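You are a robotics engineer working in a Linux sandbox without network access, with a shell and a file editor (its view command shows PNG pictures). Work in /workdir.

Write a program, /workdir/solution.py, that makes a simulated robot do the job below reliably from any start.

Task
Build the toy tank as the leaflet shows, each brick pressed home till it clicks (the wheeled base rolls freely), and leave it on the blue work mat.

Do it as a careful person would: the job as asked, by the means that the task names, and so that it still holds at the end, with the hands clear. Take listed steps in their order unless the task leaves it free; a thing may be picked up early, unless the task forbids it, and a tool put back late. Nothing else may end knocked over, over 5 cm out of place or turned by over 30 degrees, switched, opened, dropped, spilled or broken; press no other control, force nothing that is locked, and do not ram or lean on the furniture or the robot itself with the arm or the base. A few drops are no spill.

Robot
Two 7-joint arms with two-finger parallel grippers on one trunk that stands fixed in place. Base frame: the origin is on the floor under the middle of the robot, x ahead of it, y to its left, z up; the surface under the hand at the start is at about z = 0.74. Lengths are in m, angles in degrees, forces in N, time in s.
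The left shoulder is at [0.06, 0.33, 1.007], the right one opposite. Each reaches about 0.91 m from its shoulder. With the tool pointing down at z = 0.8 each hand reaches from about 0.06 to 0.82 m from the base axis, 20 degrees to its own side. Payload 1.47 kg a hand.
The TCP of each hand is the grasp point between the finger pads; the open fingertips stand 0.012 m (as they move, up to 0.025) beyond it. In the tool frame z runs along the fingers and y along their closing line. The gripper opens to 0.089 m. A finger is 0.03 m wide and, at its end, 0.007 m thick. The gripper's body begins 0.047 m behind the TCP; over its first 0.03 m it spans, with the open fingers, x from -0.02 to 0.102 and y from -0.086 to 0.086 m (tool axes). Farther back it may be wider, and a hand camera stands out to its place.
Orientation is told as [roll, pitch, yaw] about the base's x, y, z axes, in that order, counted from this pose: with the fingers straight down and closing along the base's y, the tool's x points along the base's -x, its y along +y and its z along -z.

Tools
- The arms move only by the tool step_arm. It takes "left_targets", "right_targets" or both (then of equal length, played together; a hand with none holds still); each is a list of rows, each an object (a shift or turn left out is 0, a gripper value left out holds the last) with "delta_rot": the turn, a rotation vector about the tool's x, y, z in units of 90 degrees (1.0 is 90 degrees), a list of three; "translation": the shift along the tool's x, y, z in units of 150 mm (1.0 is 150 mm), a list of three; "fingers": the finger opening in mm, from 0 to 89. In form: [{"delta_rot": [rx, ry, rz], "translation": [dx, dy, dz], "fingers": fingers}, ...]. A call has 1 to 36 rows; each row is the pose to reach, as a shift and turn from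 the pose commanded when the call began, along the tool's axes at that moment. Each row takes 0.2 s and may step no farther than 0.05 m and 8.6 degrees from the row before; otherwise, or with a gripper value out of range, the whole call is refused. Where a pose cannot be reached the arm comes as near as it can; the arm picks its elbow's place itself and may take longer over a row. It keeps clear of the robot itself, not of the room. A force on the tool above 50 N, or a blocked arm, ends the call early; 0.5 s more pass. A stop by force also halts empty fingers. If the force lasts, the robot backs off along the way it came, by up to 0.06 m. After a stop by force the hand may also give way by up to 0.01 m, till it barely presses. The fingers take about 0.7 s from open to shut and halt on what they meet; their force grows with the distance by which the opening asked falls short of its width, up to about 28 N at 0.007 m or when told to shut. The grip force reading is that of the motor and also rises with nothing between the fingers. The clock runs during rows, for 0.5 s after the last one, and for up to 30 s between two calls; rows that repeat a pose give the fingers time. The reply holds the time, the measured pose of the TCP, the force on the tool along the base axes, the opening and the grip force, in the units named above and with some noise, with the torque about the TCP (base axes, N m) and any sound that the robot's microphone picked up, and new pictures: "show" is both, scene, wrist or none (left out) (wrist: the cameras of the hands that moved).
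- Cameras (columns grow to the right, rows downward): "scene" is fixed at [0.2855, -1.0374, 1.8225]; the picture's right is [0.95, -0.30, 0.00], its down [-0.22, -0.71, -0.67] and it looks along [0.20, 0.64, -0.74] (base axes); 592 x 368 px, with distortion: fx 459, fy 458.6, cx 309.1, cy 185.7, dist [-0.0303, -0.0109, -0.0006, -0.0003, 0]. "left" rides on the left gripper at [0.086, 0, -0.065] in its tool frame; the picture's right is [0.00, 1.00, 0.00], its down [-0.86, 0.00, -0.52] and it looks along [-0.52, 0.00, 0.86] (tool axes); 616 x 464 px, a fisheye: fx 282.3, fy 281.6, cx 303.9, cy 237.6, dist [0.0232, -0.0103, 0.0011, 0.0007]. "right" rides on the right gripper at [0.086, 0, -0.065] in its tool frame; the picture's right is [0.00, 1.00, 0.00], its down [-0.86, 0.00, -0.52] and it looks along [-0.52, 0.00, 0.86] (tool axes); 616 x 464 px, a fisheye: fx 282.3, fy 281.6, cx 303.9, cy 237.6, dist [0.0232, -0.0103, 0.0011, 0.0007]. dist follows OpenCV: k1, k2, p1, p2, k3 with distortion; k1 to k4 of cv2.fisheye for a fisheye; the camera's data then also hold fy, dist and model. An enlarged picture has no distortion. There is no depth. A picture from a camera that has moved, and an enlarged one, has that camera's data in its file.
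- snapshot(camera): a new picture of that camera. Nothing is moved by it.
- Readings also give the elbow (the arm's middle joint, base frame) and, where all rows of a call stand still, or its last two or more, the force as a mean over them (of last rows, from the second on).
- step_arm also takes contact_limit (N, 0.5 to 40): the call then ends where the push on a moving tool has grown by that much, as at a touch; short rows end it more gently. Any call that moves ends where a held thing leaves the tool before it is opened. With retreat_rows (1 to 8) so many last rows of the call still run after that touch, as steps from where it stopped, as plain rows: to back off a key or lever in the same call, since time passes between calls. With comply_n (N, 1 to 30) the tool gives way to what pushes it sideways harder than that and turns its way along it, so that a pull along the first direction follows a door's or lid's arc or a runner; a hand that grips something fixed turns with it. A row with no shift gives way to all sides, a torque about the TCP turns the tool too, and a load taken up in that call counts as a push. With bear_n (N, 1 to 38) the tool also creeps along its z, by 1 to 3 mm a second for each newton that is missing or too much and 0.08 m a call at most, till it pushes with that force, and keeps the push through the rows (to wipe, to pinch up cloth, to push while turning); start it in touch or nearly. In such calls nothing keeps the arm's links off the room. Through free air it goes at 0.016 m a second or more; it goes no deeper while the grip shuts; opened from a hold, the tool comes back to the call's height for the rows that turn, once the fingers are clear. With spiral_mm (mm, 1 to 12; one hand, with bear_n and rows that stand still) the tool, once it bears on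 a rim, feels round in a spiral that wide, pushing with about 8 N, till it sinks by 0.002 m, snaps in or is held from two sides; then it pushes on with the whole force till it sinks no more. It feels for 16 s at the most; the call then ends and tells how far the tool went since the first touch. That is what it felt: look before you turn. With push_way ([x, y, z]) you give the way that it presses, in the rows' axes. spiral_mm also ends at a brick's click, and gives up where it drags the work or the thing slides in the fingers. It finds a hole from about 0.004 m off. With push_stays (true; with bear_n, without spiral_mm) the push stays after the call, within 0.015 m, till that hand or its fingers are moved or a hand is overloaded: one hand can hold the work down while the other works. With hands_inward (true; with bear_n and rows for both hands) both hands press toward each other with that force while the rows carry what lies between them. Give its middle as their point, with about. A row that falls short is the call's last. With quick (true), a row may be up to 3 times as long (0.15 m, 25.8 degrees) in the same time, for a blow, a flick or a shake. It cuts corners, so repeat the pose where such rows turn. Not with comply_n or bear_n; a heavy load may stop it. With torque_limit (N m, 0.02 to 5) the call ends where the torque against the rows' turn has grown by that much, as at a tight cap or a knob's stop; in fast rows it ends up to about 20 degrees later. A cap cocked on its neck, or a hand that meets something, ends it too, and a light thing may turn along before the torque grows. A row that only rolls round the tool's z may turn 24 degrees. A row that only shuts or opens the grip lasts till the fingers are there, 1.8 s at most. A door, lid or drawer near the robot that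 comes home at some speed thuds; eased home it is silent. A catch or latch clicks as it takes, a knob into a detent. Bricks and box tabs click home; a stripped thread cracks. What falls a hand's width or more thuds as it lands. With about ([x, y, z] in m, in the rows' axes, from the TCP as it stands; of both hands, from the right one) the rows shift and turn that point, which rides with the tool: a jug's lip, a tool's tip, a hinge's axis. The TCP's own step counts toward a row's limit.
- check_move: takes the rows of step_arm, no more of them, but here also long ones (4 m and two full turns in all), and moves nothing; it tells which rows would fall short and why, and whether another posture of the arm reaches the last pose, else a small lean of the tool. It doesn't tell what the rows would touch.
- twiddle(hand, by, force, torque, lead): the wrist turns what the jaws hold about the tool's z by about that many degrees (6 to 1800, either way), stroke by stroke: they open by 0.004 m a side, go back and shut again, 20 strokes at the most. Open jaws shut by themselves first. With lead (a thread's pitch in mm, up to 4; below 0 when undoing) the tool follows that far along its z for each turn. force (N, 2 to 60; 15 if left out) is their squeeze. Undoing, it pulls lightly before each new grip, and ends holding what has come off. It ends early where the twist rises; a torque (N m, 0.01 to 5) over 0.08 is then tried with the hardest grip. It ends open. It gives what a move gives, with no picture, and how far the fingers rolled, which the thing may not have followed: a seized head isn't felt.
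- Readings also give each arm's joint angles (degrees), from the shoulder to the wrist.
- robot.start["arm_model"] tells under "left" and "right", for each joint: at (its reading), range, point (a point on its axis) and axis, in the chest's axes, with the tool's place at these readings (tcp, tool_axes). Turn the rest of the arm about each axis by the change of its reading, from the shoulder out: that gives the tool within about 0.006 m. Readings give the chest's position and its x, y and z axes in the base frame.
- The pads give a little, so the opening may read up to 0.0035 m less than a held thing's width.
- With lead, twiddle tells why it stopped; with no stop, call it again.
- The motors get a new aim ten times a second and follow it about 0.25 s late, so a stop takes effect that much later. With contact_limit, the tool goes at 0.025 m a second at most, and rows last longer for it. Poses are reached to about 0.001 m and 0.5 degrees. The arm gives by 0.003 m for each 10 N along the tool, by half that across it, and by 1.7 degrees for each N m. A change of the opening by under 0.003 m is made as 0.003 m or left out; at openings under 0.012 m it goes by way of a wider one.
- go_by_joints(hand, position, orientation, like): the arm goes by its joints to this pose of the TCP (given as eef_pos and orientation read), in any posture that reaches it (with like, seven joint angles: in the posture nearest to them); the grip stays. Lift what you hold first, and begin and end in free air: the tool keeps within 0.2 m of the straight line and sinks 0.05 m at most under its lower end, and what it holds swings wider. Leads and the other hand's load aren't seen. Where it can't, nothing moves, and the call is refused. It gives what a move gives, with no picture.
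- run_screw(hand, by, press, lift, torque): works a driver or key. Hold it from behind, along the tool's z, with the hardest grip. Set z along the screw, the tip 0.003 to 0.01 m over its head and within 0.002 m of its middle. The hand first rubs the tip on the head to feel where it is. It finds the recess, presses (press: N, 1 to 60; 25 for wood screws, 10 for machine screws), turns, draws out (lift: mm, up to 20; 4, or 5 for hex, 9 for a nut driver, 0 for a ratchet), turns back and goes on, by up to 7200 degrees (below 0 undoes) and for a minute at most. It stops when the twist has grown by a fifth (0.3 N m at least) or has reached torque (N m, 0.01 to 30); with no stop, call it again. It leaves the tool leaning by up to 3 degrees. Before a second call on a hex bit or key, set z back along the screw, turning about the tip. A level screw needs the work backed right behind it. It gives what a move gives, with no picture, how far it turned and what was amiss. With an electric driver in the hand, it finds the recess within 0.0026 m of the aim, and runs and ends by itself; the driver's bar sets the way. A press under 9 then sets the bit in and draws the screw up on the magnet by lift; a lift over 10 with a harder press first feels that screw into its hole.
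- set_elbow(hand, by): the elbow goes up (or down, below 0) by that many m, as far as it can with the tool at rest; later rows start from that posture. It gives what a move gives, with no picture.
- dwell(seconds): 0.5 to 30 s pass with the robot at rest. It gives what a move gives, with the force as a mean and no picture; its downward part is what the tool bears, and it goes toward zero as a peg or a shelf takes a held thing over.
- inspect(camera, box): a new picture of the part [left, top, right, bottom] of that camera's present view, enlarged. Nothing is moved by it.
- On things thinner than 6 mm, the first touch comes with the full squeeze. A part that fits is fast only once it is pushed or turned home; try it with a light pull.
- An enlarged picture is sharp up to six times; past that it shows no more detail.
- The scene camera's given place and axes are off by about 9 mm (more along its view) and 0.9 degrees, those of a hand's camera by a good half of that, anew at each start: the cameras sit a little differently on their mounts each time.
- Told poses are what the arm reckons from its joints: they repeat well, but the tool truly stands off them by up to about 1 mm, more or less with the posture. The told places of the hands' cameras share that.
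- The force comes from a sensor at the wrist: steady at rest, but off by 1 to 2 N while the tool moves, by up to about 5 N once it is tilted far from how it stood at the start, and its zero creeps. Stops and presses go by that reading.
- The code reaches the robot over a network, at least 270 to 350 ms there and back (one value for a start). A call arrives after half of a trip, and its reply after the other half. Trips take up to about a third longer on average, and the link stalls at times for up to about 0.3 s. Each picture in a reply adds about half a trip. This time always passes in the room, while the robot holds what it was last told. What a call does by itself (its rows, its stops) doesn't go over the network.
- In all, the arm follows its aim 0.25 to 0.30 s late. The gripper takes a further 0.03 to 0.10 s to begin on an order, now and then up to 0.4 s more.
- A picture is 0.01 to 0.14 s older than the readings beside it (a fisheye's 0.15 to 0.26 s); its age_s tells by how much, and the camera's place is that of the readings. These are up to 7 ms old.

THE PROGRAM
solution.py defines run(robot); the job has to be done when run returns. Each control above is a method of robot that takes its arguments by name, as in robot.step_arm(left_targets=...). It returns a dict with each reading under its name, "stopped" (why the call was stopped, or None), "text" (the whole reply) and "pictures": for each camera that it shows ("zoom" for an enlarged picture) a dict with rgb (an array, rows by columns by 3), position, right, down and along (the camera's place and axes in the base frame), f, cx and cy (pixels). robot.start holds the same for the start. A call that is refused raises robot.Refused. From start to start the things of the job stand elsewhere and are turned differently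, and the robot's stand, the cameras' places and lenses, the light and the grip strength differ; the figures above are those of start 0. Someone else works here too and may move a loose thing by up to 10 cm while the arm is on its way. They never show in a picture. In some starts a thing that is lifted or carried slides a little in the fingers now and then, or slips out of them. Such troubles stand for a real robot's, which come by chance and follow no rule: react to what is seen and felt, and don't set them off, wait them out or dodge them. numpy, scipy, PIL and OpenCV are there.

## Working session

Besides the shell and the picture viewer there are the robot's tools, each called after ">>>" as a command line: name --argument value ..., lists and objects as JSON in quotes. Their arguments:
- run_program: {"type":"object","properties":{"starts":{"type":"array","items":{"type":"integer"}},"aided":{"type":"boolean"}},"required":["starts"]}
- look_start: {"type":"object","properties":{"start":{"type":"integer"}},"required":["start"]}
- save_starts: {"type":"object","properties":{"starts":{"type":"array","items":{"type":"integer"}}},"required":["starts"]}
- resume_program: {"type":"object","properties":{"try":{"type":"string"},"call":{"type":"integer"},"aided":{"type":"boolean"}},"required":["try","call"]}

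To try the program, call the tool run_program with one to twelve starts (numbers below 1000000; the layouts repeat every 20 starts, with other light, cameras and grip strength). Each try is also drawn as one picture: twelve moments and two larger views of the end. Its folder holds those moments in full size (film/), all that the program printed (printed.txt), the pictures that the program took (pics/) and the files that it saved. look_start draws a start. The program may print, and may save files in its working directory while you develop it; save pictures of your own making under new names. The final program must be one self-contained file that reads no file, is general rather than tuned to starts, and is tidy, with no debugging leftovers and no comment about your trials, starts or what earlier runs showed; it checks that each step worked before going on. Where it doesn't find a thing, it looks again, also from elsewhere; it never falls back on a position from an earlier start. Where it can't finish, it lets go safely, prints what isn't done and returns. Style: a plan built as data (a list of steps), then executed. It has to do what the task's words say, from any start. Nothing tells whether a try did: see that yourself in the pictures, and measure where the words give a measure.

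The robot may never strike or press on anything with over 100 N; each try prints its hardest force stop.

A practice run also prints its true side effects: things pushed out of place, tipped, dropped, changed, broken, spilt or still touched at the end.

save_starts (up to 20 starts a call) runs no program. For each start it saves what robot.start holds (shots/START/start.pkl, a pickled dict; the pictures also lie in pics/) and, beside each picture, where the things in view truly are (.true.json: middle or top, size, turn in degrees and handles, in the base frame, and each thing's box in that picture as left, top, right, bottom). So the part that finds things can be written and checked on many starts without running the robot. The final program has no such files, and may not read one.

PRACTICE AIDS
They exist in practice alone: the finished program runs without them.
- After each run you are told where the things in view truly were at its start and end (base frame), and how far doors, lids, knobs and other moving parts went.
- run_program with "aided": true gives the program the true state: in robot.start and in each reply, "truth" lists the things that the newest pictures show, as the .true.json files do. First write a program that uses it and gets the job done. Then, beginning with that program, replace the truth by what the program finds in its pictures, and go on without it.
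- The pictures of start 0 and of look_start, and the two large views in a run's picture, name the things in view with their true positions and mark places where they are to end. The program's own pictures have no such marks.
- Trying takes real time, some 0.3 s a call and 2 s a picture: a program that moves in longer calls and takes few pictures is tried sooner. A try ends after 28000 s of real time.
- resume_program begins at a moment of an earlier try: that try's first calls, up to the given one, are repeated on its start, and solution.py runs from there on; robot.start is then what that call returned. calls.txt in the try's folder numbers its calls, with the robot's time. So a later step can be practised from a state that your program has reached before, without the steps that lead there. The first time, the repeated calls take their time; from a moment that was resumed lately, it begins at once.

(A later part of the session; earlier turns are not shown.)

```bash
cd /workdir && cat src/60_setup.py src/70_handling.py
```

```text
# ------------------------------------------------------------------------------------------ robot

# The hand's twist on the forearm, its height, and its shift along and across the fingers.
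CALIBRATION_VIEWS = ((270, 260, 0, 0), (270, 100, 0, 70), (270, 100, 0, -70), (180, 100, 40, 0),
                     (180, 100, -40, 0), (90, 100, 0, 60), (90, 100, 0, -60), (90, 260, 0, 0))


class Worker:
    """The two arms at the table: looking round, and moving loose parts."""

    def __init__(self, robot):
        self.link = Link(robot)
        self.left, self.right = Arm(self.link, 'left'), Arm(self.link, 'right')
        self.table = Table()
        self.out = {self.left, self.right}

    def other(self, arm):
        return self.left if arm is self.right else self.right

    def park(self, arm):
        """Takes a hand to its own side, high and out of the other's way."""
        if arm in self.out:
            y = np.clip(arm.shoulder[1] * 1.65, self.table.low[1] + 180, self.table.high[1] - 180)
            xy = arm.shoulder[0] + 260, y
            goal = frame((*xy, self.table.height + SURVEY_HEIGHT), arm.azimuth(xy) + 180)
            arm.travel(goal, self.table.obstacles(), self.table.height)
            arm.parked, self.other(arm).neighbour = self.link.reply, goal[:2, 3]
            self.out.remove(arm)

    def go(self, arm, goal, fingers=None):
        """Takes a hand to a pose over the table, once the other is out of the way."""
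        self.park(self.other(arm))
        self.out.add(arm)
        arm.travel(goal, self.table.obstacles(), self.table.height, fingers)

    def hover(self, arm, xy, yaw, height=SURVEY_HEIGHT, pitch=0):
        """Holds the hand high over a place, or as near to it as is easy."""
        y = np.clip(xy[1], self.table.low[1] + 150, self.table.high[1] - 150)
        hand = frame((xy[0], y, self.table.height + height), yaw, pitch)
        while arm.stretch(hand) > arm.upper + arm.fore - 45:
            hand = shifted(hand, 0.03 * (arm.shoulder[:2] - hand[:2, 3]))
        twist = arm.posture(hand)[1]
        hand = frame(hand[:3, 3], yaw + np.clip(twist, 30, 330) - twist, pitch)
        self.go(arm, hand, None if arm.load else WIDEST)

    def get_bearings(self):
        """Finds the table, the mat and the leaflet, and how the cameras sit on the hands."""
        for arm in (self.left, self.right):
            self.link.call('set_elbow', hand=arm.side, by=0.3)
            overview = arm.overview(self.table.height)
            self.table.note_extent(overview)
            self.table.note_mat(overview)
        self.feel_table(self.find_mat())
        self.calibrate(self.right)
        self.find_mat()
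        self.calibrate(self.left)

    def find_mat(self):
        """Looks from one place after another until the whole mat and the leaflet's foot are in view."""
        table = self.table
        for dx, dy in ((0, 0), (0, 0), (-40, 40), (30, -40), (-70, -80), (60, 80)):
            x, y = (self.right.shoulder[0] + EASY_REACH, 0) if table.mat is None else table.mat[:2, 3]
            self.hover(self.right, (x - 70 + dx, y + dy), 0, SURVEY_HEIGHT + 60, -12)
            overview = self.right.overview(table.height)
            table.note_extent(overview)
            if table.note_mat(overview) and table.note_leaflet(overview):
                dbg_overview(overview, table)  # DBG
                return overview
        raise Trouble('the mat and the leaflet were not found')

    def feel_table(self, overview):
        """Learns the table's height by touching a bare spot of the mat."""
        arm = self.right
        room = cv2.distanceTransform(overview.mat.astype(np.uint8), cv2.DIST_L2, 5)
        merit = np.minimum(room, 40) - 0.05 * arm.distance(overview.points)
        x, y, _ = overview.points[np.unravel_index(merit.argmax(), merit.shape)]
        self.go(arm, frame((x, y, self.table.height + 70), arm.azimuth((x, y)) - 90), 20)
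        arm.touch((70, 4))
        arm.move(raised(arm.aim, 5))
        if not arm.touch((9, 1.2)):
            raise Trouble('the mat was not felt')
        self.table.height = arm.pose[2, 3] - finger_depth(arm.opening) - MAT_THICKNESS
        arm.move(raised(arm.aim, 50))
        dbg_log('table', self.table.height, self.table.low, self.table.high)  # DBG

    def stations(self, arm):
        """Places and headings from which a hand's camera covers its side of the table."""
        x, y = self.table.mat[:2, 3]
        if arm is self.right:
            return [((x - 20, y + dy), -90) for dy in (10, -240, -470)]
        return [((x - 20, y + dy), 90) for dy in (290, 510)]

    def calibrate(self, arm):
        """Finds how the camera sits on the hand, by looking at a corner of the mat from several sides."""
        table = self.table
        views = []
        for corner in sorted(table.mat_corners(), key=lambda corner: arm.distance(corner[:2, 3]))[:2]:
            xy = apply(corner, (25, 25, 0))[:2]
            for twist, height, ahead, aside in CALIBRATION_VIEWS:
                hand = frame((*xy, table.height + height), arm.azimuth(xy) + twist) @ frame((ahead, aside, 0))
                if arm.reaches(hand) and clearance(hand, WIDEST, table.obstacles()) > 15:
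                    self.go(arm, hand, WIDEST)
                    views.append(arm.wide_view())
            mount, share = fit_mount(views, corner)
            dbg_log('mount', arm.side, len(views), params(inv(CAMERA) @ mount), share)  # DBG
            if share > GOOD_FIT and len(views) >= len(CALIBRATION_VIEWS) - 2:
                arm.mount = mount
                return
        raise Trouble(f'the {arm.side} camera could not be calibrated')

    def survey(self, shift=(0, 0)):
        """Takes stock of the whole table."""
        for arm in (self.left, self.right):
            for xy, yaw in self.stations(arm):
                self.hover(arm, np.add(xy, shift), yaw)
                self.table.look_over(arm)

    def look_from(self, xy, height, turn=0):
        """Holds the nearer hand over a place, and returns it."""
        arm = self.left if xy[1] > self.table.mat[1, 3] + 170 and xy[1] > 0 else self.right
        self.hover(arm, xy, (90 + turn) * (1 if arm is self.left else -1), height)
        return arm

    def look_at(self, xy, height=SURVEY_HEIGHT):
        """Takes stock of one place."""
        self.table.look_over(self.look_from(xy, height))

    def look_at_strange(self):
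        """Looks from nearby at what could not be made out."""
        visited = []
        for _ in range(5):
            spots = [spot for spot in self.table.strange_spots() if all(norm(spot - old) > 60 for old in visited)]
            if not spots:
                break
            visited.append(spots[0])
            self.look_at(spots[0], 190)


def fit_mount(views, corner):
    """The camera's pose on the hand that agrees best with these views of a corner of the mat."""
    def poses(hand, x):
        return hand @ CAMERA @ nudge(x[:6]), corner @ frame((*x[6:8], 0), x[8])

    sights = [(view, MatCorner(), (), partial(poses, view.hand)) for view in views]
    x, share = adjust(sights, (5, 5, 8, 0.6, 0.6, 0.6, 10, 10, 2), (20, 12, 6, 3, 2, 1.5, 1.5))
    dbg_log('corner', corner[:3, 3], x[6:])  # DBG
    return CAMERA @ nudge(x[:6]), share


# --------------------------------------------------------------------------------------- handling

LOOK_HEIGHT, CARRY_HEIGHT, HAND_ROOM = 55.0, 30.0, 140.0
PITCHES = 0, 12, -12, 24, -24, 36
BASE_GRIP_OFFSET, BASE_GRIP_HEIGHT = 24.0, 27.0


@dataclass(frozen=True)
class Grip:
    """How the fingers hold a part; across, offset and tips are as in a Step."""
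    kind: Kind
    across: str
    offset: float
    tips: float
    turn: int = 0           # the hand may be turned half round
    pitch: int = 0          # the hand leans about its closing line, to reach farther
    skew: int = 0           # the fingers come at an angle, and turn the part as they shut

    @property
    def width(self):
        return 2 * self.kind.half[int(self.across == 'y')]

    @property
    def span(self):
        """The opening at which the fingers meet the part."""
        return (self.width + 40 * abs(np.sin(np.radians(self.skew)))) / np.cos(np.radians(self.skew))

    @property
    def awkwardness(self):
        by_lip = self.kind.sloped and self.across == 'x'
        return abs(self.pitch) + 2 * abs(self.skew) + 6 * by_lip

    def hand(self, shut=True):
        """The hand's pose in the part's frame."""
        x, y, yaw = (self.offset, 0, 0) if self.across == 'y' else (0, self.offset, 90)
        corner = FINGER_HALF_WIDTH * abs(np.sin(np.radians(self.pitch)))
        tips = frame((x, y, self.tips + corner), yaw + self.turn + (0 if shut else self.skew), self.pitch)
        return tips @ frame((0, 0, finger_depth(self.width)))


def any_grips(kind):
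    """All the grips by which a part can be moved about."""
    if kind is BASE:
        return [Grip(kind, 'y', side * BASE_GRIP_OFFSET, BASE_GRIP_HEIGHT, 0, pitch)
                for side in (-1, 1) for pitch in (0, 8, -8)]
    grips = []
    for across, width, length in (('x', *kind.half), ('y', *kind.half[::-1])):
        if width < 35:
            tips = 1.2 if kind.height == LEVEL or kind.sloped and across == 'x' else 5.0
            offsets = (0, length - 16, 16 - length) if length > 20 else (0, 7, -7)
            skews = (0, 18, -18, 36, -36) if length > width else (0,)
            grips += [Grip(kind, across, offset, tips, turn, pitch, skew)
                      for offset, turn, pitch, skew in product(offsets, range(0, kind.period, 180), PITCHES, skews)]
    return grips


@dataclass
class Grasp:
    """A grip on a part where it lies."""
    grip: Grip
    pose: np.ndarray        # the part's pose; of a symmetric part, the one that the grip is meant for
    opening: float
    merit: float

    @property
    def hand(self):
        return self.pose @ self.grip.hand(shut=False)


def best_grasp(arm, thing, grips, points):
    """Of the least awkward ways to take a thing, the one that leaves the fingers most room; or None."""
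    points = points[norm(points[:, :2] - thing.xy, axis=1) < 330]
    poses = [thing.pose @ frame(yaw=turn) for turn in range(0, 360, thing.kind.period)]
    best = None
    for grip in sorted(grips, key=lambda grip: grip.awkwardness):
        if best and grip.awkwardness > best.grip.awkwardness:
            break
        for pose, hand in zip(poses, poses @ grip.hand(shut=False)):
            if arm.reaches(hand) and arm.reaches(raised(hand, LOOK_HEIGHT)):
                for slack in (16, 12, 8):
                    gap = clearance(raised(hand, -min(grip.tips, 6)), grip.span + slack, points)
                    merit = min(gap, slack / 2) - abs(arm.posture(hand)[1] - 180) / 150 - abs(grip.offset) / 20
                    if gap > 2 and (best is None or merit > best.merit):
                        best = Grasp(grip, pose, grip.span + slack, merit)
                    if gap > slack / 2:
                        break
    return best


class Mover(Worker):
    """Takes loose parts up and sets them down."""

    def grasp_for(self, arm, thing, grips):
        return best_grasp(arm, thing, grips, self.table.obstacles(thing))

    def look_closely(self, arm, thing, grasp):
        """Makes sure of a part's kind and place from just above it."""
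        kind, table = thing.kind, self.table
        view = arm.closeup(raised(thing.pose, kind.height / 2)[:3, 3], norm(kind.half) + 22)
        blockers = table.neighbours(thing.xy, thing)
        pose, share = view.locate(grasp.pose, kind.shape, 5, (-3, 0, 3), table.prior(thing), blockers)
        dbg_log('  close look', kind.name, params(inv(grasp.pose) @ pose), share)  # DBG
        dbg_draw(view, [(pose, kind.shape)], 'pick')  # DBG
        if share < (FAIR_FIT if kind.peg else GOOD_FIT):
            table.things.remove(thing)
            raise Trouble(f'the {kind.name} is not where it was', thing.xy)
        grasp.pose = frame((*pose[:2, 3], table.ground(pose[:2, 3])), yaw_of(grasp.pose if kind.peg else pose))
        thing.pose = grasp.pose

    def pick(self, arm, thing, grasp):
        """Takes a part up. The fingertips feel for the table first, so that they grip at the right height."""
        grip, table = grasp.grip, self.table
        self.go(arm, raised(grasp.hand, LOOK_HEIGHT), grasp.opening)
        self.look_closely(arm, thing, grasp)
        hand = grasp.hand
        arm.move(raised(hand, LOOK_HEIGHT), raised(hand, thing.kind.height - grip.tips + 12))
        drop = arm.aim[2, 3] - hand[2, 3]
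        table.things.remove(thing)
        if thing.kind is BASE:
            blocked = arm.touch((drop, 2)) and arm.pose[2, 3] > hand[2, 3] + 1.5
        else:
            spare = grip.tips + (finger_depth(grip.width) - finger_depth(arm.opening)) * hand[2, 2]
            met = arm.touch((drop + spare - 3, 4), (drop + spare + 7, 1.2))
            error = arm.pose[2, 3] + spare - hand[2, 3]
            dbg_log('  table touch', met, error, arm.force)  # DBG
            blocked = not met or abs(error) > 3.2
            if error > 1 and -60 < table.inside_mat(thing.xy) < 0:
                error -= MAT_THICKNESS
            hand = raised(hand, error)
        if blocked:
            raise Trouble(f'the fingers did not get down beside the {thing.kind.name}', thing.xy)
        arm.move(hand)
        self.take_hold(arm, thing.kind, hand, grip.hand(), grip.width)
        arm.move(raised(hand, CARRY_HEIGHT))

    def take_hold(self, arm, kind, hand, hold, width):
        """Shuts the fingers on a part. The hand should be at the pose hand, which is hold in the part's frame."""
        opening = arm.opening
        arm.grip(0)
        dbg_log('  gripped', arm.opening, width, arm.link.reply[arm.side + '_grip_force'], params(inv(hand) @ arm.pose))  # DBG
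        if not -4.5 < arm.opening - width < 2:
            arm.grip(opening)
            raise Trouble(f'the {kind.name} was not gripped', hand[:2, 3])
        DBG['gripped'] = arm.link.reply['time'], arm.pose[:3, 3]  # DBG
        arm.load = Thing(kind, shifted(inv(hold), (inv(arm.pose) @ hand)[:3, 3] * (1, 0, 1)))

    def put_down(self, arm, pose):
        """Sets the held part down at this pose. Returns it as it stands."""
        load, width = arm.load, arm.opening
        hand = pose @ inv(load.pose)
        self.go(arm, raised(hand, CARRY_HEIGHT))
        if not arm.touch((CARRY_HEIGHT - 4, 4), (CARRY_HEIGHT + 5, 1.2)) or arm.pose[2, 3] > hand[2, 3] + 14:
            raise Trouble(f'the {load.kind.name} did not come down on the table', pose[:2, 3])
        stands = arm.pose @ load.pose
        arm.aim = arm.pose
        arm.load = None
        arm.grip(width + 12)
        arm.move(raised(hand, LOOK_HEIGHT))
        return Thing(load.kind, frame((*stands[:2, 3], pose[2, 3]), yaw_of(stands)))

    def free_spot(self, arm, start, load, opening, suits, rest=np.eye(4)):
        """A clear place that suits, at which a hand that holds this load can set it down in its resting pose."""
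        table, right, kind = self.table, self.right, load.kind
        if lowest(rest @ inv(load.pose), opening) < -6:
            raise Trouble(f'the {kind.name} cannot be set down as it is held')
        points = np.vstack([table.obstacles(), table.site.outline()])
        nearest, tall = cKDTree(points[:, :2]), cKDTree(points[points[:, 2] > table.height + 150, :2])
        spots = grid(np.arange(table.low[0] + 30, table.mat[0, 3] + 200, 14),
                     np.arange(table.low[1] + 130, table.high[1] - 130, 14)).reshape(-1, 3)
        spots = spots[(np.minimum(arm.distance(spots), right.distance(spots)) > 230) & (arm.distance(spots) < 700)]
        far = np.maximum(arm.distance(spots), right.distance(spots))
        way = norm(spots[:, :2] - table.site.xy, axis=1) + norm(spots[:, :2] - start[:2, 3], axis=1)
        options = []
        for turn in range(-180, 180, 30):
            yaw = yaw_of(start @ load.pose @ inv(rest)) + turn
            feet = spots[:, None] + apply(frame(yaw=yaw) @ rest, kind.footprint + kind.middle)
            room, inside = nearest.query(feet[..., :2], distance_upper_bound=50)[0].min(1), table.inside_mat(feet)
            level = (inside > 7).all(1) | (inside < -9).all(1)
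            fine = (room > 16) & level & (feet[..., 0].min(1) > table.low[0] + 30)
            cost = 0.2 * way + 0.1 * abs(turn) - 5 * np.minimum(room, 50) + np.maximum(far - 620, 0)
            options += [(cost[i], *spots[i, :2], yaw) for i in np.flatnonzero(fine)]
        poses = (frame((x, y, table.ground((x, y))), yaw) @ rest for _, x, y, yaw in sorted(options))
        for pose in islice((pose for pose in poses if arm.reaches(pose @ inv(load.pose))), 3000):
            hand = pose @ inv(load.pose)
            wrist, twist, _ = arm.posture(hand)
            if (arm.reaches(raised(hand, LOOK_HEIGHT)) and abs(twist - 180) < 155 and tall.query(wrist[:2])[0] > 120
                    and clearance(hand, opening + 12, points) > 6 and suits(pose)):
                return pose
        raise Trouble(f'there is no free place for the {kind.name}')

    def set_aside(self, arm, suits=lambda pose: True):
        self.table.things.append(self.put_down(arm, self.free_spot(arm, arm.aim, arm.load, arm.opening, suits)))

    def shift(self, thing, then, away_from=()):
        """Takes a part to where the right hand can get one of these grips on it; or clears the way to it."""
        def suits(pose):
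            if any(norm(pose[:2, 3] - other.xy) < HAND_ROOM for other in away_from):
                return False
            points = np.vstack([self.table.obstacles(), self.table.site.outline()])
            later = best_grasp(self.right, Thing(thing.kind, pose), then, points)
            return later and later.merit > 2.5

        grips = any_grips(thing.kind)
        arms = sorted((self.left, self.right), key=lambda arm: arm.distance(thing.xy))
        for arm in arms:
            grasp = self.grasp_for(arm, thing, grips)
            if grasp:
                dbg_log('shift', arm.side, thing.kind.name, thing.xy, grasp.grip.across, grasp.grip.offset, grasp.grip.pitch)  # DBG
                self.pick(arm, thing, grasp)
                self.set_aside(arm, suits)
                return
        others = [other for other in self.table.parts() if 0 < norm(other.xy - thing.xy) < HAND_ROOM - 10]
        for other in sorted(others, key=lambda other: norm(other.xy - thing.xy)):
            if any(self.grasp_for(arm, other, any_grips(other.kind)) for arm in arms):
                return self.shift(other, any_grips(other.kind), [thing])
        self.table.things.remove(thing)
        raise Trouble(f'the {thing.kind.name} cannot be gripped where it lies', thing.xy)
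```

```bash
cd /workdir && cat src/75_strays.py
```

```text
# ---------------------------------------------------------------------------------- dropped parts

HUNT_RADIUS = 54.0
AT_REST = (0.3, 0.3, 0.1, 0.3, 0.3, 0.3)
SLOPES = np.array(sorted(np.linspace(-0.7, 0.7, 29), key=abs), np.float32)
QUARTER_TURNS = [nudge((0, 0, 0, *turn)) for turn in Rotation.create_group('O').as_rotvec(degrees=True)]


def lying_poses(kind):
    """The part on each of its faces, a peg also propped up, at all headings and with its middle at the origin."""
    sides = [frame(pitch=90) @ frame(yaw=spin) for spin in np.arange(0, kind.period, 22.5 if kind.round else 90)]
    sides += [frame(pitch=pitch) for pitch in (30, 60, 120, 150) if kind.peg]
    step = np.degrees(2.4 / norm([*kind.half, kind.height / 2]))
    for face, period in [(frame(), kind.period), (frame(roll=180), kind.period)] + [(side, 360) for side in sides]:
        for yaw in np.arange(0, period, step):
            yield face @ frame(-kind.middle), frame(yaw=yaw)


def settle(relief, cells, points, heading):
    """How high and how tilted a solid through these points comes to rest, with its middle over each cell."""
    points = points[np.argsort(points[:, 2])]
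    feet = points[np.unique((points[:, :2] / 4).round(), axis=0, return_index=True)[1]].astype(np.float32)
    under = cells[:, None] + (apply(heading, feet)[:, :2] / RELIEF_CELL).round().astype(int)
    gaps = relief[under[..., 0], under[..., 1]] - feet[:, 2]
    slopes = np.zeros((len(cells), 2), np.float32)
    uneven = np.flatnonzero(np.ptp(gaps + feet[:, 2], axis=1) > 1)
    longer = np.ptp(feet[:, :2], axis=0).argmax()
    for axis in (longer, 1 - longer, longer):
        level = gaps[uneven] + slopes[uneven, axis, None] * feet[:, axis]
        slopes[uneven, axis] = SLOPES[np.argmin([(level - slope * feet[:, axis]).max(1) for slope in SLOPES], 0)]
        gaps[uneven] = level - slopes[uneven, axis, None] * feet[:, axis]
    turns = np.c_[np.arctan(slopes[:, 1]), -np.arctan(slopes[:, 0]), np.zeros(len(cells))] @ heading[:3, :3].T
    return gaps.max(1), Rotation.from_rotvec(turns).as_matrix()


def fit_loose(views, thing, blockers, prior, ranges=FIT_RANGES):
    """The pose nearby that fits a part which may lie any way, and the share of its edges that were found."""
    middle, back = thing.pose @ frame(thing.kind.middle), frame(-thing.kind.middle)
    sights = [(view, thing.shape, blockers, lambda x, camera=view.camera: (camera, about(middle, x) @ back))
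              for view in views]
    x, share = adjust(sights, prior, ranges)
    return Thing(thing.kind, about(middle, x) @ back), share


def stray_guesses(views, table, kind, xy):
    """For each way that a part may lie near a place, where the edges bear that out best; the likeliest first."""
    span = int((HUNT_RADIUS + 75) / RELIEF_CELL)
    relief = table.relief(xy - span * RELIEF_CELL, 2 * span + 1)
    cells = grid(range(-span, span), range(-span, span)).reshape(-1, 3)[:, :2].astype(int)
    cells = cells[norm(cells, axis=1) < HUNT_RADIUS / RELIEF_CELL]
    guesses = []
    for face, heading in lying_poses(kind):
        heights, tilts = settle(relief, cells + span, apply(face, kind.shape.outline()), heading)
        pose = shifted(heading @ face, (*xy, np.median(heights)))
        origins = np.c_[xy + cells * RELIEF_CELL, heights] + tilts @ (heading @ face)[:3, 3]
        supports = [view.support(pose, kind.shape, origins - pose[:3, 3], tilts=tilts) for view in views]
        scores = sum((score - 0.15) * shown ** 0.5 for score, shown in supports)
        best = scores.argmax()
        pose[:3, :3], pose[:3, 3] = tilts[best] @ pose[:3, :3], origins[best]
        guesses.append((scores[best], Thing(kind, pose)))
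    return [guess for _, guess in sorted(guesses, key=lambda guess: -guess[0])]


def find_stray(views, table, kind, xy):
    """A part of this kind that has come to rest any way up, on the table or on known things, near a place; or None."""
    for view in views:
        view.map_edges(view.scale(frame((*xy, table.height + 20))), 0.7)
        for thing in table.things:
            pose, share = view.locate(thing.pose, thing.shape, 8)
            if share > 0.5:
                thing.pose = pose
                view.discount(pose, thing.shape)
    blockers = table.neighbours(xy)
    found, best = None, 0
    for guess in stray_guesses(views, table, kind, xy)[:30]:
        guess, _ = fit_loose(views, guess, blockers, (5, 5, 3, 8, 8, 8), (3, 2, 2, 1.2, 1.2, 0.7))
        shares = np.array([fit_loose([view], guess, blockers, AT_REST, (0.7, 0.5))[1] for view in views])
        fresh, shown = np.transpose([np.hstack(view.support(guess.pose, kind.shape, np.zeros((1, 3)), blockers))
                                     for view in views])
        merit = (shares - 0.5) @ shown
        dbg_log('    stray merit %.0f' % merit, shares, fresh, shown.round(), apply(guess.pose, kind.middle), guess.pose[2, :3])  # DBG
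        if merit > best and shares.min() > FAIR_FIT and shares.max() > GOOD_FIT and fresh.max() > 0.2:
            if kind.is_tank or any(kind.colour in colours_of(view, guess.pose, kind.shape, table.white, blockers)
                                   for view in views):
                found, best = guess, merit
    for view in views: dbg_draw(view, [(found.pose, kind.shape)] if found else [], 'stray%d' % views.index(view))  # DBG
    return found


@dataclass
class Turning:
    """A way to take a part as it lies, and to set it down with the same or another face up."""
    hold: np.ndarray        # the hand's pose in the part's frame
    width: float
    rest: np.ndarray        # the part's pose when set down at the origin
    last: bool              # whether the part then stands
    merit: float


def turns_to_upright(kind, up):
    """How many quarter turns in the hand it takes until a part stands, when this axis of it points up."""
    if abs(up[2]) > 0.7:
        return 0 if up[2] > 0 else 3
    return 1 if 2 * kind.half @ np.abs(up[1::-1]) < WIDEST - 20 else 2


def turnings(thing, floor):
    """The ways to bring a part nearer to standing on the table that keep the hand off the floor, the best first."""
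    kind, outline, ways = thing.kind, thing.shape.outline(), []
    spin = np.degrees(np.arctan2(thing.pose[2, 1], thing.pose[2, 0]))
    spins = [0] if not kind.round else [spin] if abs(thing.pose[2, 2]) < 0.7 else [0, 30, 60]
    for box in (frame(yaw=spin) @ quarter for spin in spins for quarter in QUARTER_TURNS):
        points = apply(inv(box), outline)
        low, high = points.min(0), points.max(0)
        width = high[1] - low[1]
        if (thing.pose @ box)[2, 2] < 0.7 or width > WIDEST - 20:
            continue
        faces = [points[np.abs(points[:, 1] - y) < 0.3] for y in (low[1], high[1])]
        topples = np.degrees(np.arctan2(high[2] - low[2], high[0] - low[0]))
        for turn in [0, 90] + [90 - lean for lean in (10, 20, 30) if lean + 18 < topples]:
            rest = frame(pitch=turn) @ inv(box) @ frame(-kind.middle)
            rest = raised(rest, -apply(rest, outline)[:, 2].min())
            left = turns_to_upright(kind, -box[:3, 0] if turn else box[:3, 2])
            if turn and left >= turns_to_upright(kind, box[:3, 2]):
                continue
            for pitch, x, z in product((-27, -20, -10, 0, 10, 20), np.linspace(low[0] - 8, high[0] + 8, 15),
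                                       np.arange(max(low[2], high[2] - 24), high[2], 1.5)):
                tips = frame((x, (low[1] + high[1]) / 2, z), pitch=pitch)
                hold = box @ tips @ frame((0, 0, finger_depth(width)))
                bite = min(face[np.abs(face[:, 0]) < FINGER_HALF_WIDTH - 1, 2].max(initial=0)
                           for face in (apply(inv(tips), face) for face in faces))
                if bite > 2.5 and lowest(thing.pose @ hold, width) > floor + 0.7 and lowest(rest @ hold, width) > 0.7:
                    lever = norm(apply(inv(box @ tips), kind.middle) - (0, 0, 4))
                    ease = min(bite, 9) - lever / 10 - (90 - turn) % 90 / 10 - (abs(pitch) + abs(pitch + turn)) / 40
                    ways.append(Turning(hold, width, rest, left == 0, ease - 30 * left))
    return sorted(ways, key=lambda way: -way.merit)


class Finder(Mover):
    """Finds the parts, also those that have been moved or dropped, and gets them into the right hand."""

    def hunt(self, kind, xy, turn):
        """Looks from two sides for a part that may lie any way."""
        table = self.table
        views = [self.look_from(xy, 140, side).closeup((*xy, table.height + 20), HUNT_RADIUS + kind.half.max() + 15)
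                 for side in (turn, turn + 120)]
        dbg_hunt(table, kind, xy)  # DBG
        thing = find_stray(views, table, kind, xy)
        dbg_log('  hunt', DBG['n'], kind.name, xy, turn, thing and apply(thing.pose, kind.middle), thing and thing.pose[2, :3])  # DBG
        if thing:
            table.things.append(thing)
            table.strange = table.strange[cKDTree(thing.outline()[:, :2]).query(table.strange[:, :2])[0] > 30]

    def searches(self, kind):
        """Looks for a kind of part in ever more places, and pauses after each look."""
        table = self.table
        yield
        if kind in table.dropped:
            place = table.dropped[kind]
            spots = sorted(table.strange_spots(), key=lambda spot: norm(spot - place))
            for turn, spot in product((0, 60), [spot for spot in spots[:2] if norm(spot - place) < 170] + [place]):
                yield self.hunt(kind, spot, turn)
        yield self.look_at_strange()
        for shift, turn in ((-40, 60), 0), ((40, -50), 60), ((0, 110), 30):
            table.things = table.tanks()
            yield self.survey(shift)
            yield self.look_at_strange()
            ends = [apply(tank.pose, (x, 0, 0))[:2] for tank in table.tanks() for x in (-45, 45)]
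            for spot in table.strange_spots()[:4] + (ends if kind in table.dropped else []):
                yield self.hunt(kind, spot, turn)

    def find(self, kind):
        """Accounts for all things of this kind. Returns one that has to be stood up, or else the handiest."""
        table, found = self.table, []
        for _ in self.searches(kind):
            found = [thing for thing in table.things if thing.kind is kind]
            if len(found) == table.stock.count(kind):
                break
        if not found:
            raise Missing(f'no {kind.name} was found')
        return min(found, key=lambda thing: (table.stands(thing), self.right.distance(thing.xy)))

    def turning_for(self, thing):
        """A hand, a way for it to take a part that does not stand on the table, and where to set that down."""
        table, kind = self.table, thing.kind
        others = table.obstacles(thing)
        others = others[norm(others[:, :2] - thing.xy, axis=1) < 330]
        points = np.vstack([others, thing.outline()])
        arms, hopeless = sorted((self.left, self.right), key=lambda arm: arm.distance(thing.xy)), set()
        for way, arm in product(turnings(thing, table.ground(thing.outline()).max()), arms):
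            hand, lean = thing.pose @ way.hold, (arm, round(tilt_of(way.rest @ way.hold)))
            if (lean not in hopeless and arm.reaches(hand) and arm.reaches(raised(hand, LOOK_HEIGHT))
                    and clearance(hand, way.width, others) > 1
                    and all(clearance(raised(hand, up), way.width + 12, points) > 1 for up in (0, 8, 16, 30))):
                later = turnings(Thing(kind, way.rest), 0)[:1]
                with suppress(Trouble):
                    return arm, way, self.free_spot(
                        arm, hand, Thing(kind, inv(way.hold)), way.width,
                        lambda pose: way.last or all(self.right.reaches(pose @ then.hold) for then in later), way.rest)
                hopeless.add(lean)
        table.things.remove(thing)
        raise Trouble(f'the {kind.name} cannot be gripped as it lies', thing.xy)

    def stand_up(self, thing):
        """Takes a part from where it fell, and sets it on a free spot: upright, or a quarter turn nearer to that."""
        table, kind = self.table, thing.kind
        arm, way, spot = self.turning_for(thing)
        dbg_log('stand up', arm.side, kind.name, way.width, way.merit, 'pick', params(thing.pose @ way.hold), 'put', params(way.rest @ way.hold), 'up', way.rest[2, :3], 'at', spot[:2, 3])  # DBG
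        self.go(arm, raised(thing.pose @ way.hold, LOOK_HEIGHT), way.width + 12)
        table.things.remove(thing)
        table.dropped[kind] = thing.xy
        view = arm.closeup(apply(thing.pose, kind.middle), norm(kind.half) + 22)
        blockers = table.neighbours(thing.xy)
        steps = np.arange(-5, 5.1)
        start = view.search([thing.pose], kind.shape, grid(steps, steps).reshape(-1, 3), blockers)
        seen, share = fit_loose([view], Thing(kind, start), blockers, (5, 5, 0.8, 3, 3, 3))
        pose = seen.pose
        dbg_log('  close look', params(inv(thing.pose) @ pose), share)  # DBG
        dbg_draw(view, [(pose, kind.shape)], 'pick')  # DBG
        if share < FAIR_FIT:
            raise Trouble(f'the {kind.name} is not where it was', thing.xy)
        hand = shifted(thing.pose @ way.hold, apply(pose, kind.middle) - apply(thing.pose, kind.middle))
        arm.move(raised(hand, LOOK_HEIGHT), raised(hand, 30))
        if arm.touch((22, 3), (30, 1.2)):
            if arm.pose[2, 3] > hand[2, 3] + 3:
                raise Trouble(f'the fingers did not get down beside the {kind.name}', thing.xy)
            arm.move(raised(arm.aim, 0.7))
        self.take_hold(arm, kind, hand, way.hold, way.width)
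        arm.move(raised(hand, CARRY_HEIGHT))
        self.put_down(arm, spot)
        table.beware(Thing(kind, spot).outline()[::10])
        table.dropped[kind] = apply(spot, kind.middle)[:2]
        self.look_at(table.dropped[kind], 190)

    def standing(self, kind):
        """The handiest thing of this kind, once all of them stand on the table."""
        for _ in range(6):
            thing = self.find(kind)
            if self.table.stands(thing):
                self.table.dropped.pop(kind, None)
                return thing
            self.stand_up(thing)
        raise Trouble(f'the {kind.name} could not be stood up')

    def fetch(self, grips):
        """Gets a part into the right hand by one of these grips."""
        table, kind = self.table, grips[0].kind
        for _ in range(5):
            thing = self.standing(kind)
            grasp = self.grasp_for(self.right, thing, grips)
            if grasp and (kind is BASE or table.stands_level(thing)):
                dbg_log('fetch', kind.name, thing.xy, grasp.grip.turn, grasp.opening, grasp.merit)  # DBG
                self.pick(self.right, thing, grasp)
                return
            self.shift(thing, grips)
        raise Trouble(f'the {kind.name} could not be fetched')
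```

```bash
cd /workdir && sed -n 1,260p src/80_build.py
```

```text
# --------------------------------------------------------------------------------------- building

SIGHT_HEIGHT = 31.0
ON_WHEELS = (9, 9, 0.25, 0.02, 0.02, 3)
PUSHES, LIGHT_PUSHES = (4, 12, 20, 26, 32, 38), (4, 9)     # the light ones where the tank would tip over an axle
SHARES, FLUSH = (0, 0.5, -0.5), 1.6
DODGES = (0, 0), (0, 0), (0.6, 0), (-0.6, 0), (0, 0.5), (0, -0.5), (1.1, 0), (-1.1, 0)
TRIES = 8


class Builder(Finder):
    """Sets the base on the mat and presses the parts onto it."""

    def __init__(self, robot):
        super().__init__(robot)
        self.tank = None
        self.done = []              # the steps whose parts are pressed on
        self.placed = None          # the step whose part is on its studs, but not yet known to be flush
        self.unheard = 0            # how many clicks did not come, however the parts were pressed

    def all_home(self):
        """Whether each part on the tank has clicked home, and again after each pop."""
        return self.link.home >= len(self.done) + bool(self.placed)

    def take_stock(self):
        self.survey()
        self.look_at_strange()

    def choose_site(self):
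        """A place on the mat where the tank's wheels roll across the right arm's reach."""
        table, arm = self.table, self.right
        parts = [cKDTree(thing.outline()[:, :2]) for thing in table.things if thing.kind is not BASE]
        body = grid(np.linspace(-72, 72, 10), np.linspace(-48, 48, 7)).reshape(-1, 3)
        best = None
        for x, y, _ in grid(np.arange(-60, 31, 10), np.arange(-60, 61, 10)).reshape(-1, 3) + table.mat[:3, 3]:
            for side in (-90, 90):
                pose = frame((x, y, table.height + MAT_THICKNESS), arm.azimuth((x, y)) + side)
                points = apply(pose, body)
                hands = [pose @ frame((along, 0, 55), yaw) for along in (-56, 56) for yaw in (0, -side + 180, 180)]
                margin = table.inside_mat(points).min()
                if margin > 8 and all(clearance(hand, WIDEST, table.leaflet) > 12 for hand in hands):
                    gaps = np.array([part.query(points[:, :2])[0].min() for part in parts])
                    crowding = 100 * (gaps < 15).sum() + 20 * (gaps < 60).sum()
                    cost = crowding + 0.5 * abs(arm.distance((x, y)) - EASY_REACH) - min(margin, 18)
                    if best is None or cost < best[0]:
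                        best = cost, pose
        if best is None:
            raise Trouble('there is no room on the mat')
        table.site = Thing(tank_after(PLAN), best[1])
        dbg_log('site', table.site.xy - table.mat[:2, 3], yaw_of(best[1]), self.right.distance(table.site.xy), best[0])  # DBG

    def in_the_way(self):
        """The loose parts that lie on the site, or that the tank would shut in."""
        table = self.table
        outline = table.site.outline()
        site = cKDTree(outline[:, :2])
        found = []
        for thing in table.parts():
            gap = site.query(thing.outline()[:, :2])[0].min()
            if thing.kind is not BASE and (gap < 15 or gap < 110 and not any(
                    best_grasp(arm, thing, any_grips(thing.kind), outline) for arm in (self.right, self.left))):
                found.append(thing)
        return found

    def grips_for(self, step):
        """The step's grips with which the right hand reaches the part's place on the tank."""
        slot = (self.tank or self.table.site).pose @ step.slot
        grips = [Grip(step.kind, step.across, step.offset, step.tips, turn) for turn in (0, 180)]
        grips = [grip for grip in grips if abs(self.right.posture(slot @ grip.hand())[1] - 180) < 140
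                 and clearance(slot @ grip.hand(), grip.width + 10, self.table.leaflet) > 0]
        if not grips:
            raise Trouble(f'the hand does not reach the place of the {step.kind.name}')
        return grips

    def clear_site(self):
        for _ in range(8):
            for thing in self.in_the_way()[:1]:
                self.shift(thing, self.grips_for(next(step for step in PLAN if step.kind is thing.kind)))

    def set_base(self):
        """Makes room on the mat, and sets the wheeled base there."""
        table, arm = self.table, self.right
        self.choose_site()
        self.clear_site()
        self.fetch(any_grips(BASE))
        poses = [table.site.pose, table.site.pose @ frame(yaw=180)]
        pose = min(poses, key=lambda pose: abs(arm.posture(pose @ inv(arm.load.pose))[1] - arm.posture(arm.aim)[1]))
        self.tank = Thing(tank_after([]), self.put_down(arm, pose).pose @ inv(pose) @ table.site.pose)
        table.things.append(self.tank)
        table.stock[0] = self.tank.kind

    def view_of(self, step):
        """A picture of the tank, with the step's place on it in the middle."""
        middle = 0.6 * step.slot[:3, 3] + (0, 0, 0.4 * DECK_HEIGHT + 10)
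        return self.right.closeup(apply(self.tank.pose, middle), 80)

    def sight(self, step):
        """Finds the tank, and the part in the hand, in one picture."""
        load, hand = self.right.load, self.right.pose
        view = self.view_of(step)
        self.find_load(view)
        self.find_tank(view, [(hand @ load.pose, load.shape)])
        dbg_draw(view, [(hand @ load.pose, load.shape), (self.tank.pose, self.tank.shape)], 'sight')  # DBG

    def find_load(self, view):
        """Finds the part in the fingers: where it was before or, if it has slid, higher or lower and leaning."""
        load, hand = self.right.load, view.hand
        blockers = [(self.tank.pose, self.tank.shape)]
        twist = 0.02 if load.kind.peg else 3 if load.kind.round else 0.5

        def fit(pitch, sideways, slides, prior):
            shifts = np.array(list(product(np.arange(-sideways, sideways + 0.1, 0.75), [0], slides)))
            leaning = hand @ about(load.pose, (0, 0, 0, 0, pitch, 0))
            start = inv(hand) @ view.search([leaning], load.shape, shifts @ hand[:3, :3].T, blockers)
            x, share = adjust([(view, load.shape, blockers, lambda x: (view.camera, hand @ about(start, x)))], prior)
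            return share, about(start, x)

        unmoved = fit(0, 4.5, [0], (3, 1, 0.25, 0.3, 1.5, twist))
        sideways, prior = (0, 0.3) if load.kind.round else (3, 2)
        slid = max((fit(pitch, sideways, range(-11, 7), (prior, 1, 3, 0.3, 3, twist)) for pitch in range(-9, 10, 3)),
                   key=lambda result: result[0])
        for share, pose in (unmoved, slid): dbg_log('  load', pose[:3, 3] - load.pose[:3, 3], params(pose @ inv(load.pose))[3:], share)  # DBG
        lead = -0.08 if abs(unmoved[1][0, 3] - load.pose[0, 3]) > 1.8 else 0.2 if load.kind.peg else 0.08
        share, pose = slid if slid[0] > unmoved[0] + lead else unmoved
        if share < FAIR_FIT:
            raise Trouble(f'the {load.kind.name} sits askew in the fingers')
        load.pose = pose

    def find_tank(self, view, blockers=()):
        """Finds the tank, which may have rolled some way."""
        tank = self.tank
        blockers = [*blockers, *self.table.neighbours(tank.xy, tank)]
        shifts = grid(np.arange(-40, 40.1, 1), np.arange(-5, 5.1, 1)).reshape(-1, 3) @ tank.pose[:3, :3].T
        poses = [tank.pose @ frame(yaw=turn) for turn in (0, -1.5, 1.5, -3, 3)]
        pose = view.search(poses, tank.shape, shifts, blockers)
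        level = self.table.stands_level(tank)
        pose, share = view.refine(pose, tank.shape, ON_WHEELS if level else ON_RIM, blockers)
        dbg_log('  tank', params(inv(tank.pose) @ pose), share)  # DBG
        if share < 0.5:
            self.table.lose(tank)
            raise Trouble('the tank is not where it was', tank.xy)
        tank.pose = frame((*pose[:2, 3], self.table.ground(pose[:2, 3])), yaw_of(pose)) if level else pose

    def hand_at(self, step, shift):
        """The hand's pose that holds the part at this shift from its place on the tank."""
        return self.tank.pose @ step.slot @ frame(shift) @ inv(self.right.load.pose)

    def miss(self, step):
        """Where the held part is, from its place on the tank."""
        return params(inv(self.tank.pose @ step.slot) @ self.right.pose @ self.right.load.pose)

    def line_up(self, step, dodge):
        """Lowers the part to just over its studs, and tells whether the way was free."""
        arm, top = self.right, max(step.rests)
        lead = 0.25 * step.ledge, 0.35 * arm.inward() @ self.tank.pose[:3, 1]
        aim = (inv(self.tank.pose) @ arm.aim)[:2, :2] @ dodge + lead
        aside = np.add(aim, np.multiply(step.side, 1.5))
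        for height in (22, 14, top + 3):
            if not arm.grope(self.hand_at(step, (*aside, height))):
                dbg_log('  early touch', self.miss(step))  # DBG
                return False
            dbg_log('    lower', self.miss(step), arm.force)  # DBG
        arm.grope(self.hand_at(step, (*aim, top + 2)))
        dbg_log('    lined', self.miss(step), arm.force)  # DBG
        return True

    def seat(self, step):
        """Presses the held part onto its studs, and tells whether it went onto them."""
        arm = self.right
        across = self.tank.pose[:3, 1] * np.sign(arm.inward() @ self.tank.pose[:3, 1])
        presses = (TOUCH_FORCE, None), (TOUCH_FORCE, 2.4 * across), (0.7 * step.force, None), (step.force, None)
        heights = []
        for force, sway in presses:
            arm.bear(force, sway)
            heights.append(self.miss(step)[2])
            dbg_log('    bear', force, self.miss(step), arm.force @ self.tank.pose[:3, :3], int(self.all_home()))  # DBG
            if self.all_home() or heights[-1] < -3:
                break
        arm.ease()
        dbg_log('  eased', self.miss(step), arm.force @ self.tank.pose[:3, :3])  # DBG
        if self.all_home():
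            return True
        if heights[0] - heights[-1] < 0.4 + 0.03 * step.force:
            if self.holds_fast(step):
                return True
            felt = min((rest - 0.1 - 0.012 * step.force - heights[-1] for rest in step.rests), key=abs)
            arm.load.pose = raised(arm.load.pose, felt)
            return False
        self.sight(step)
        dbg_log('  seen', self.miss(step))  # DBG
        return self.miss(step)[2] < 3.2 and norm(self.miss(step)[:2]) < 1.8 or self.holds_fast(step)

    def holds_fast(self, step):
        """Tries the held part with a light pull. If the tank comes up with it, that is set down again."""
        arm, tank, down = self.right, self.tank, self.right.aim
        arm.move(raised(down, 6), step=2)
        view = self.view_of(step)
        blockers = [(arm.pose @ arm.load.pose, arm.load.shape)]
        shifts = np.array(list(product(np.arange(-4, 4.1), np.arange(-4, 4.1), range(7)))) @ tank.pose[:3, :3].T
        pose = view.search([tank.pose @ frame(pitch=pitch) for pitch in (0, -2, 2)], tank.shape, shifts, blockers)
        pose, share = view.refine(pose, tank.shape, (9, 9, 5, 2, 3, 3), blockers)
        rise = (pose @ step.slot - tank.pose @ step.slot)[2, 3]
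        dbg_log('  pull', rise, params(inv(tank.pose) @ pose), share)  # DBG
        if rise < 2.7 and share > FAIR_FIT:
            return False
        arm.move(down, step=2)
        return True

    def insert(self, step):
        """Puts the held part on its studs and lets go."""
        arm = self.right
        above = (*np.multiply(step.side, 3), SIGHT_HEIGHT)
        self.go(arm, self.hand_at(step, above))
        dbg_checkpoint(self, PLAN.index(step), 'h%02d' % PLAN.index(step))  # DBG
        for dodge in DODGES:
            self.sight(step)
            self.link.home = min(self.link.home, len(self.done))
            if self.line_up(step, dodge):
                self.placed = step
                if self.seat(step):
                    arm.load = None
                    if not step.kind.peg:
                        self.roll_back()
                    arm.grip(arm.opening + 9)
                    arm.move(raised(arm.aim, 32))
                    return
                self.placed = None
            arm.move(raised(arm.aim, 6), self.hand_at(step, above))
        raise Trouble(f'the {step.kind.name} did not find its studs')

    def roll_back(self):
        """Rolls the tank, by the part just put on, back to its site if it has strayed and the way is free."""
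        arm, tank = self.right, self.tank
        ahead = tank.pose[:2, 0]
        way = ahead * ((self.table.site.xy - tank.xy) @ ahead)
        others = cKDTree(self.table.obstacles(tank)[:, :2])
        gap = min(others.query(tank.outline()[:, :2] + share * way)[0].min() for share in (0.3, 0.6, 1))
        if norm(way) > 8 and gap > 4:
            dbg_log('  roll back', way)  # DBG
            arm.move(shifted(arm.aim, way), step=4)
            tank.pose = shifted(tank.pose, way)

    def look_at_placed(self, step):
        """Finds the part that was just put on the tank. Returns it as it stands, which may be above its place."""
        tank, shape = self.tank, step.kind.shape
        view = self.right.closeup((tank.pose @ step.slot)[:3, 3], 80)
        self.find_tank(view, [(tank.pose @ step.slot, shape)])
        slot, blockers = tank.pose @ step.slot, [(tank.pose, tank.shape)]
        pose = view.search([slot], shape, np.outer(np.arange(-1, 6, 0.5), (0, 0, 1)), blockers)
        pose, share = view.refine(pose, shape, (0.02, 0.02, 3, 1, 1, 0.02), blockers)
        dbg_log('  check', params(inv(slot) @ pose), share)  # DBG
        dbg_draw(view, [(pose, shape), (tank.pose, tank.shape)], 'check')  # DBG
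        if share < FAIR_FIT:
            self.give_up_on(step, 'is not in its place')
        return Thing(step.kind, pose)

    def give_up_on(self, step, why):
        """Counts a part that was put on the tank as dropped there."""
```

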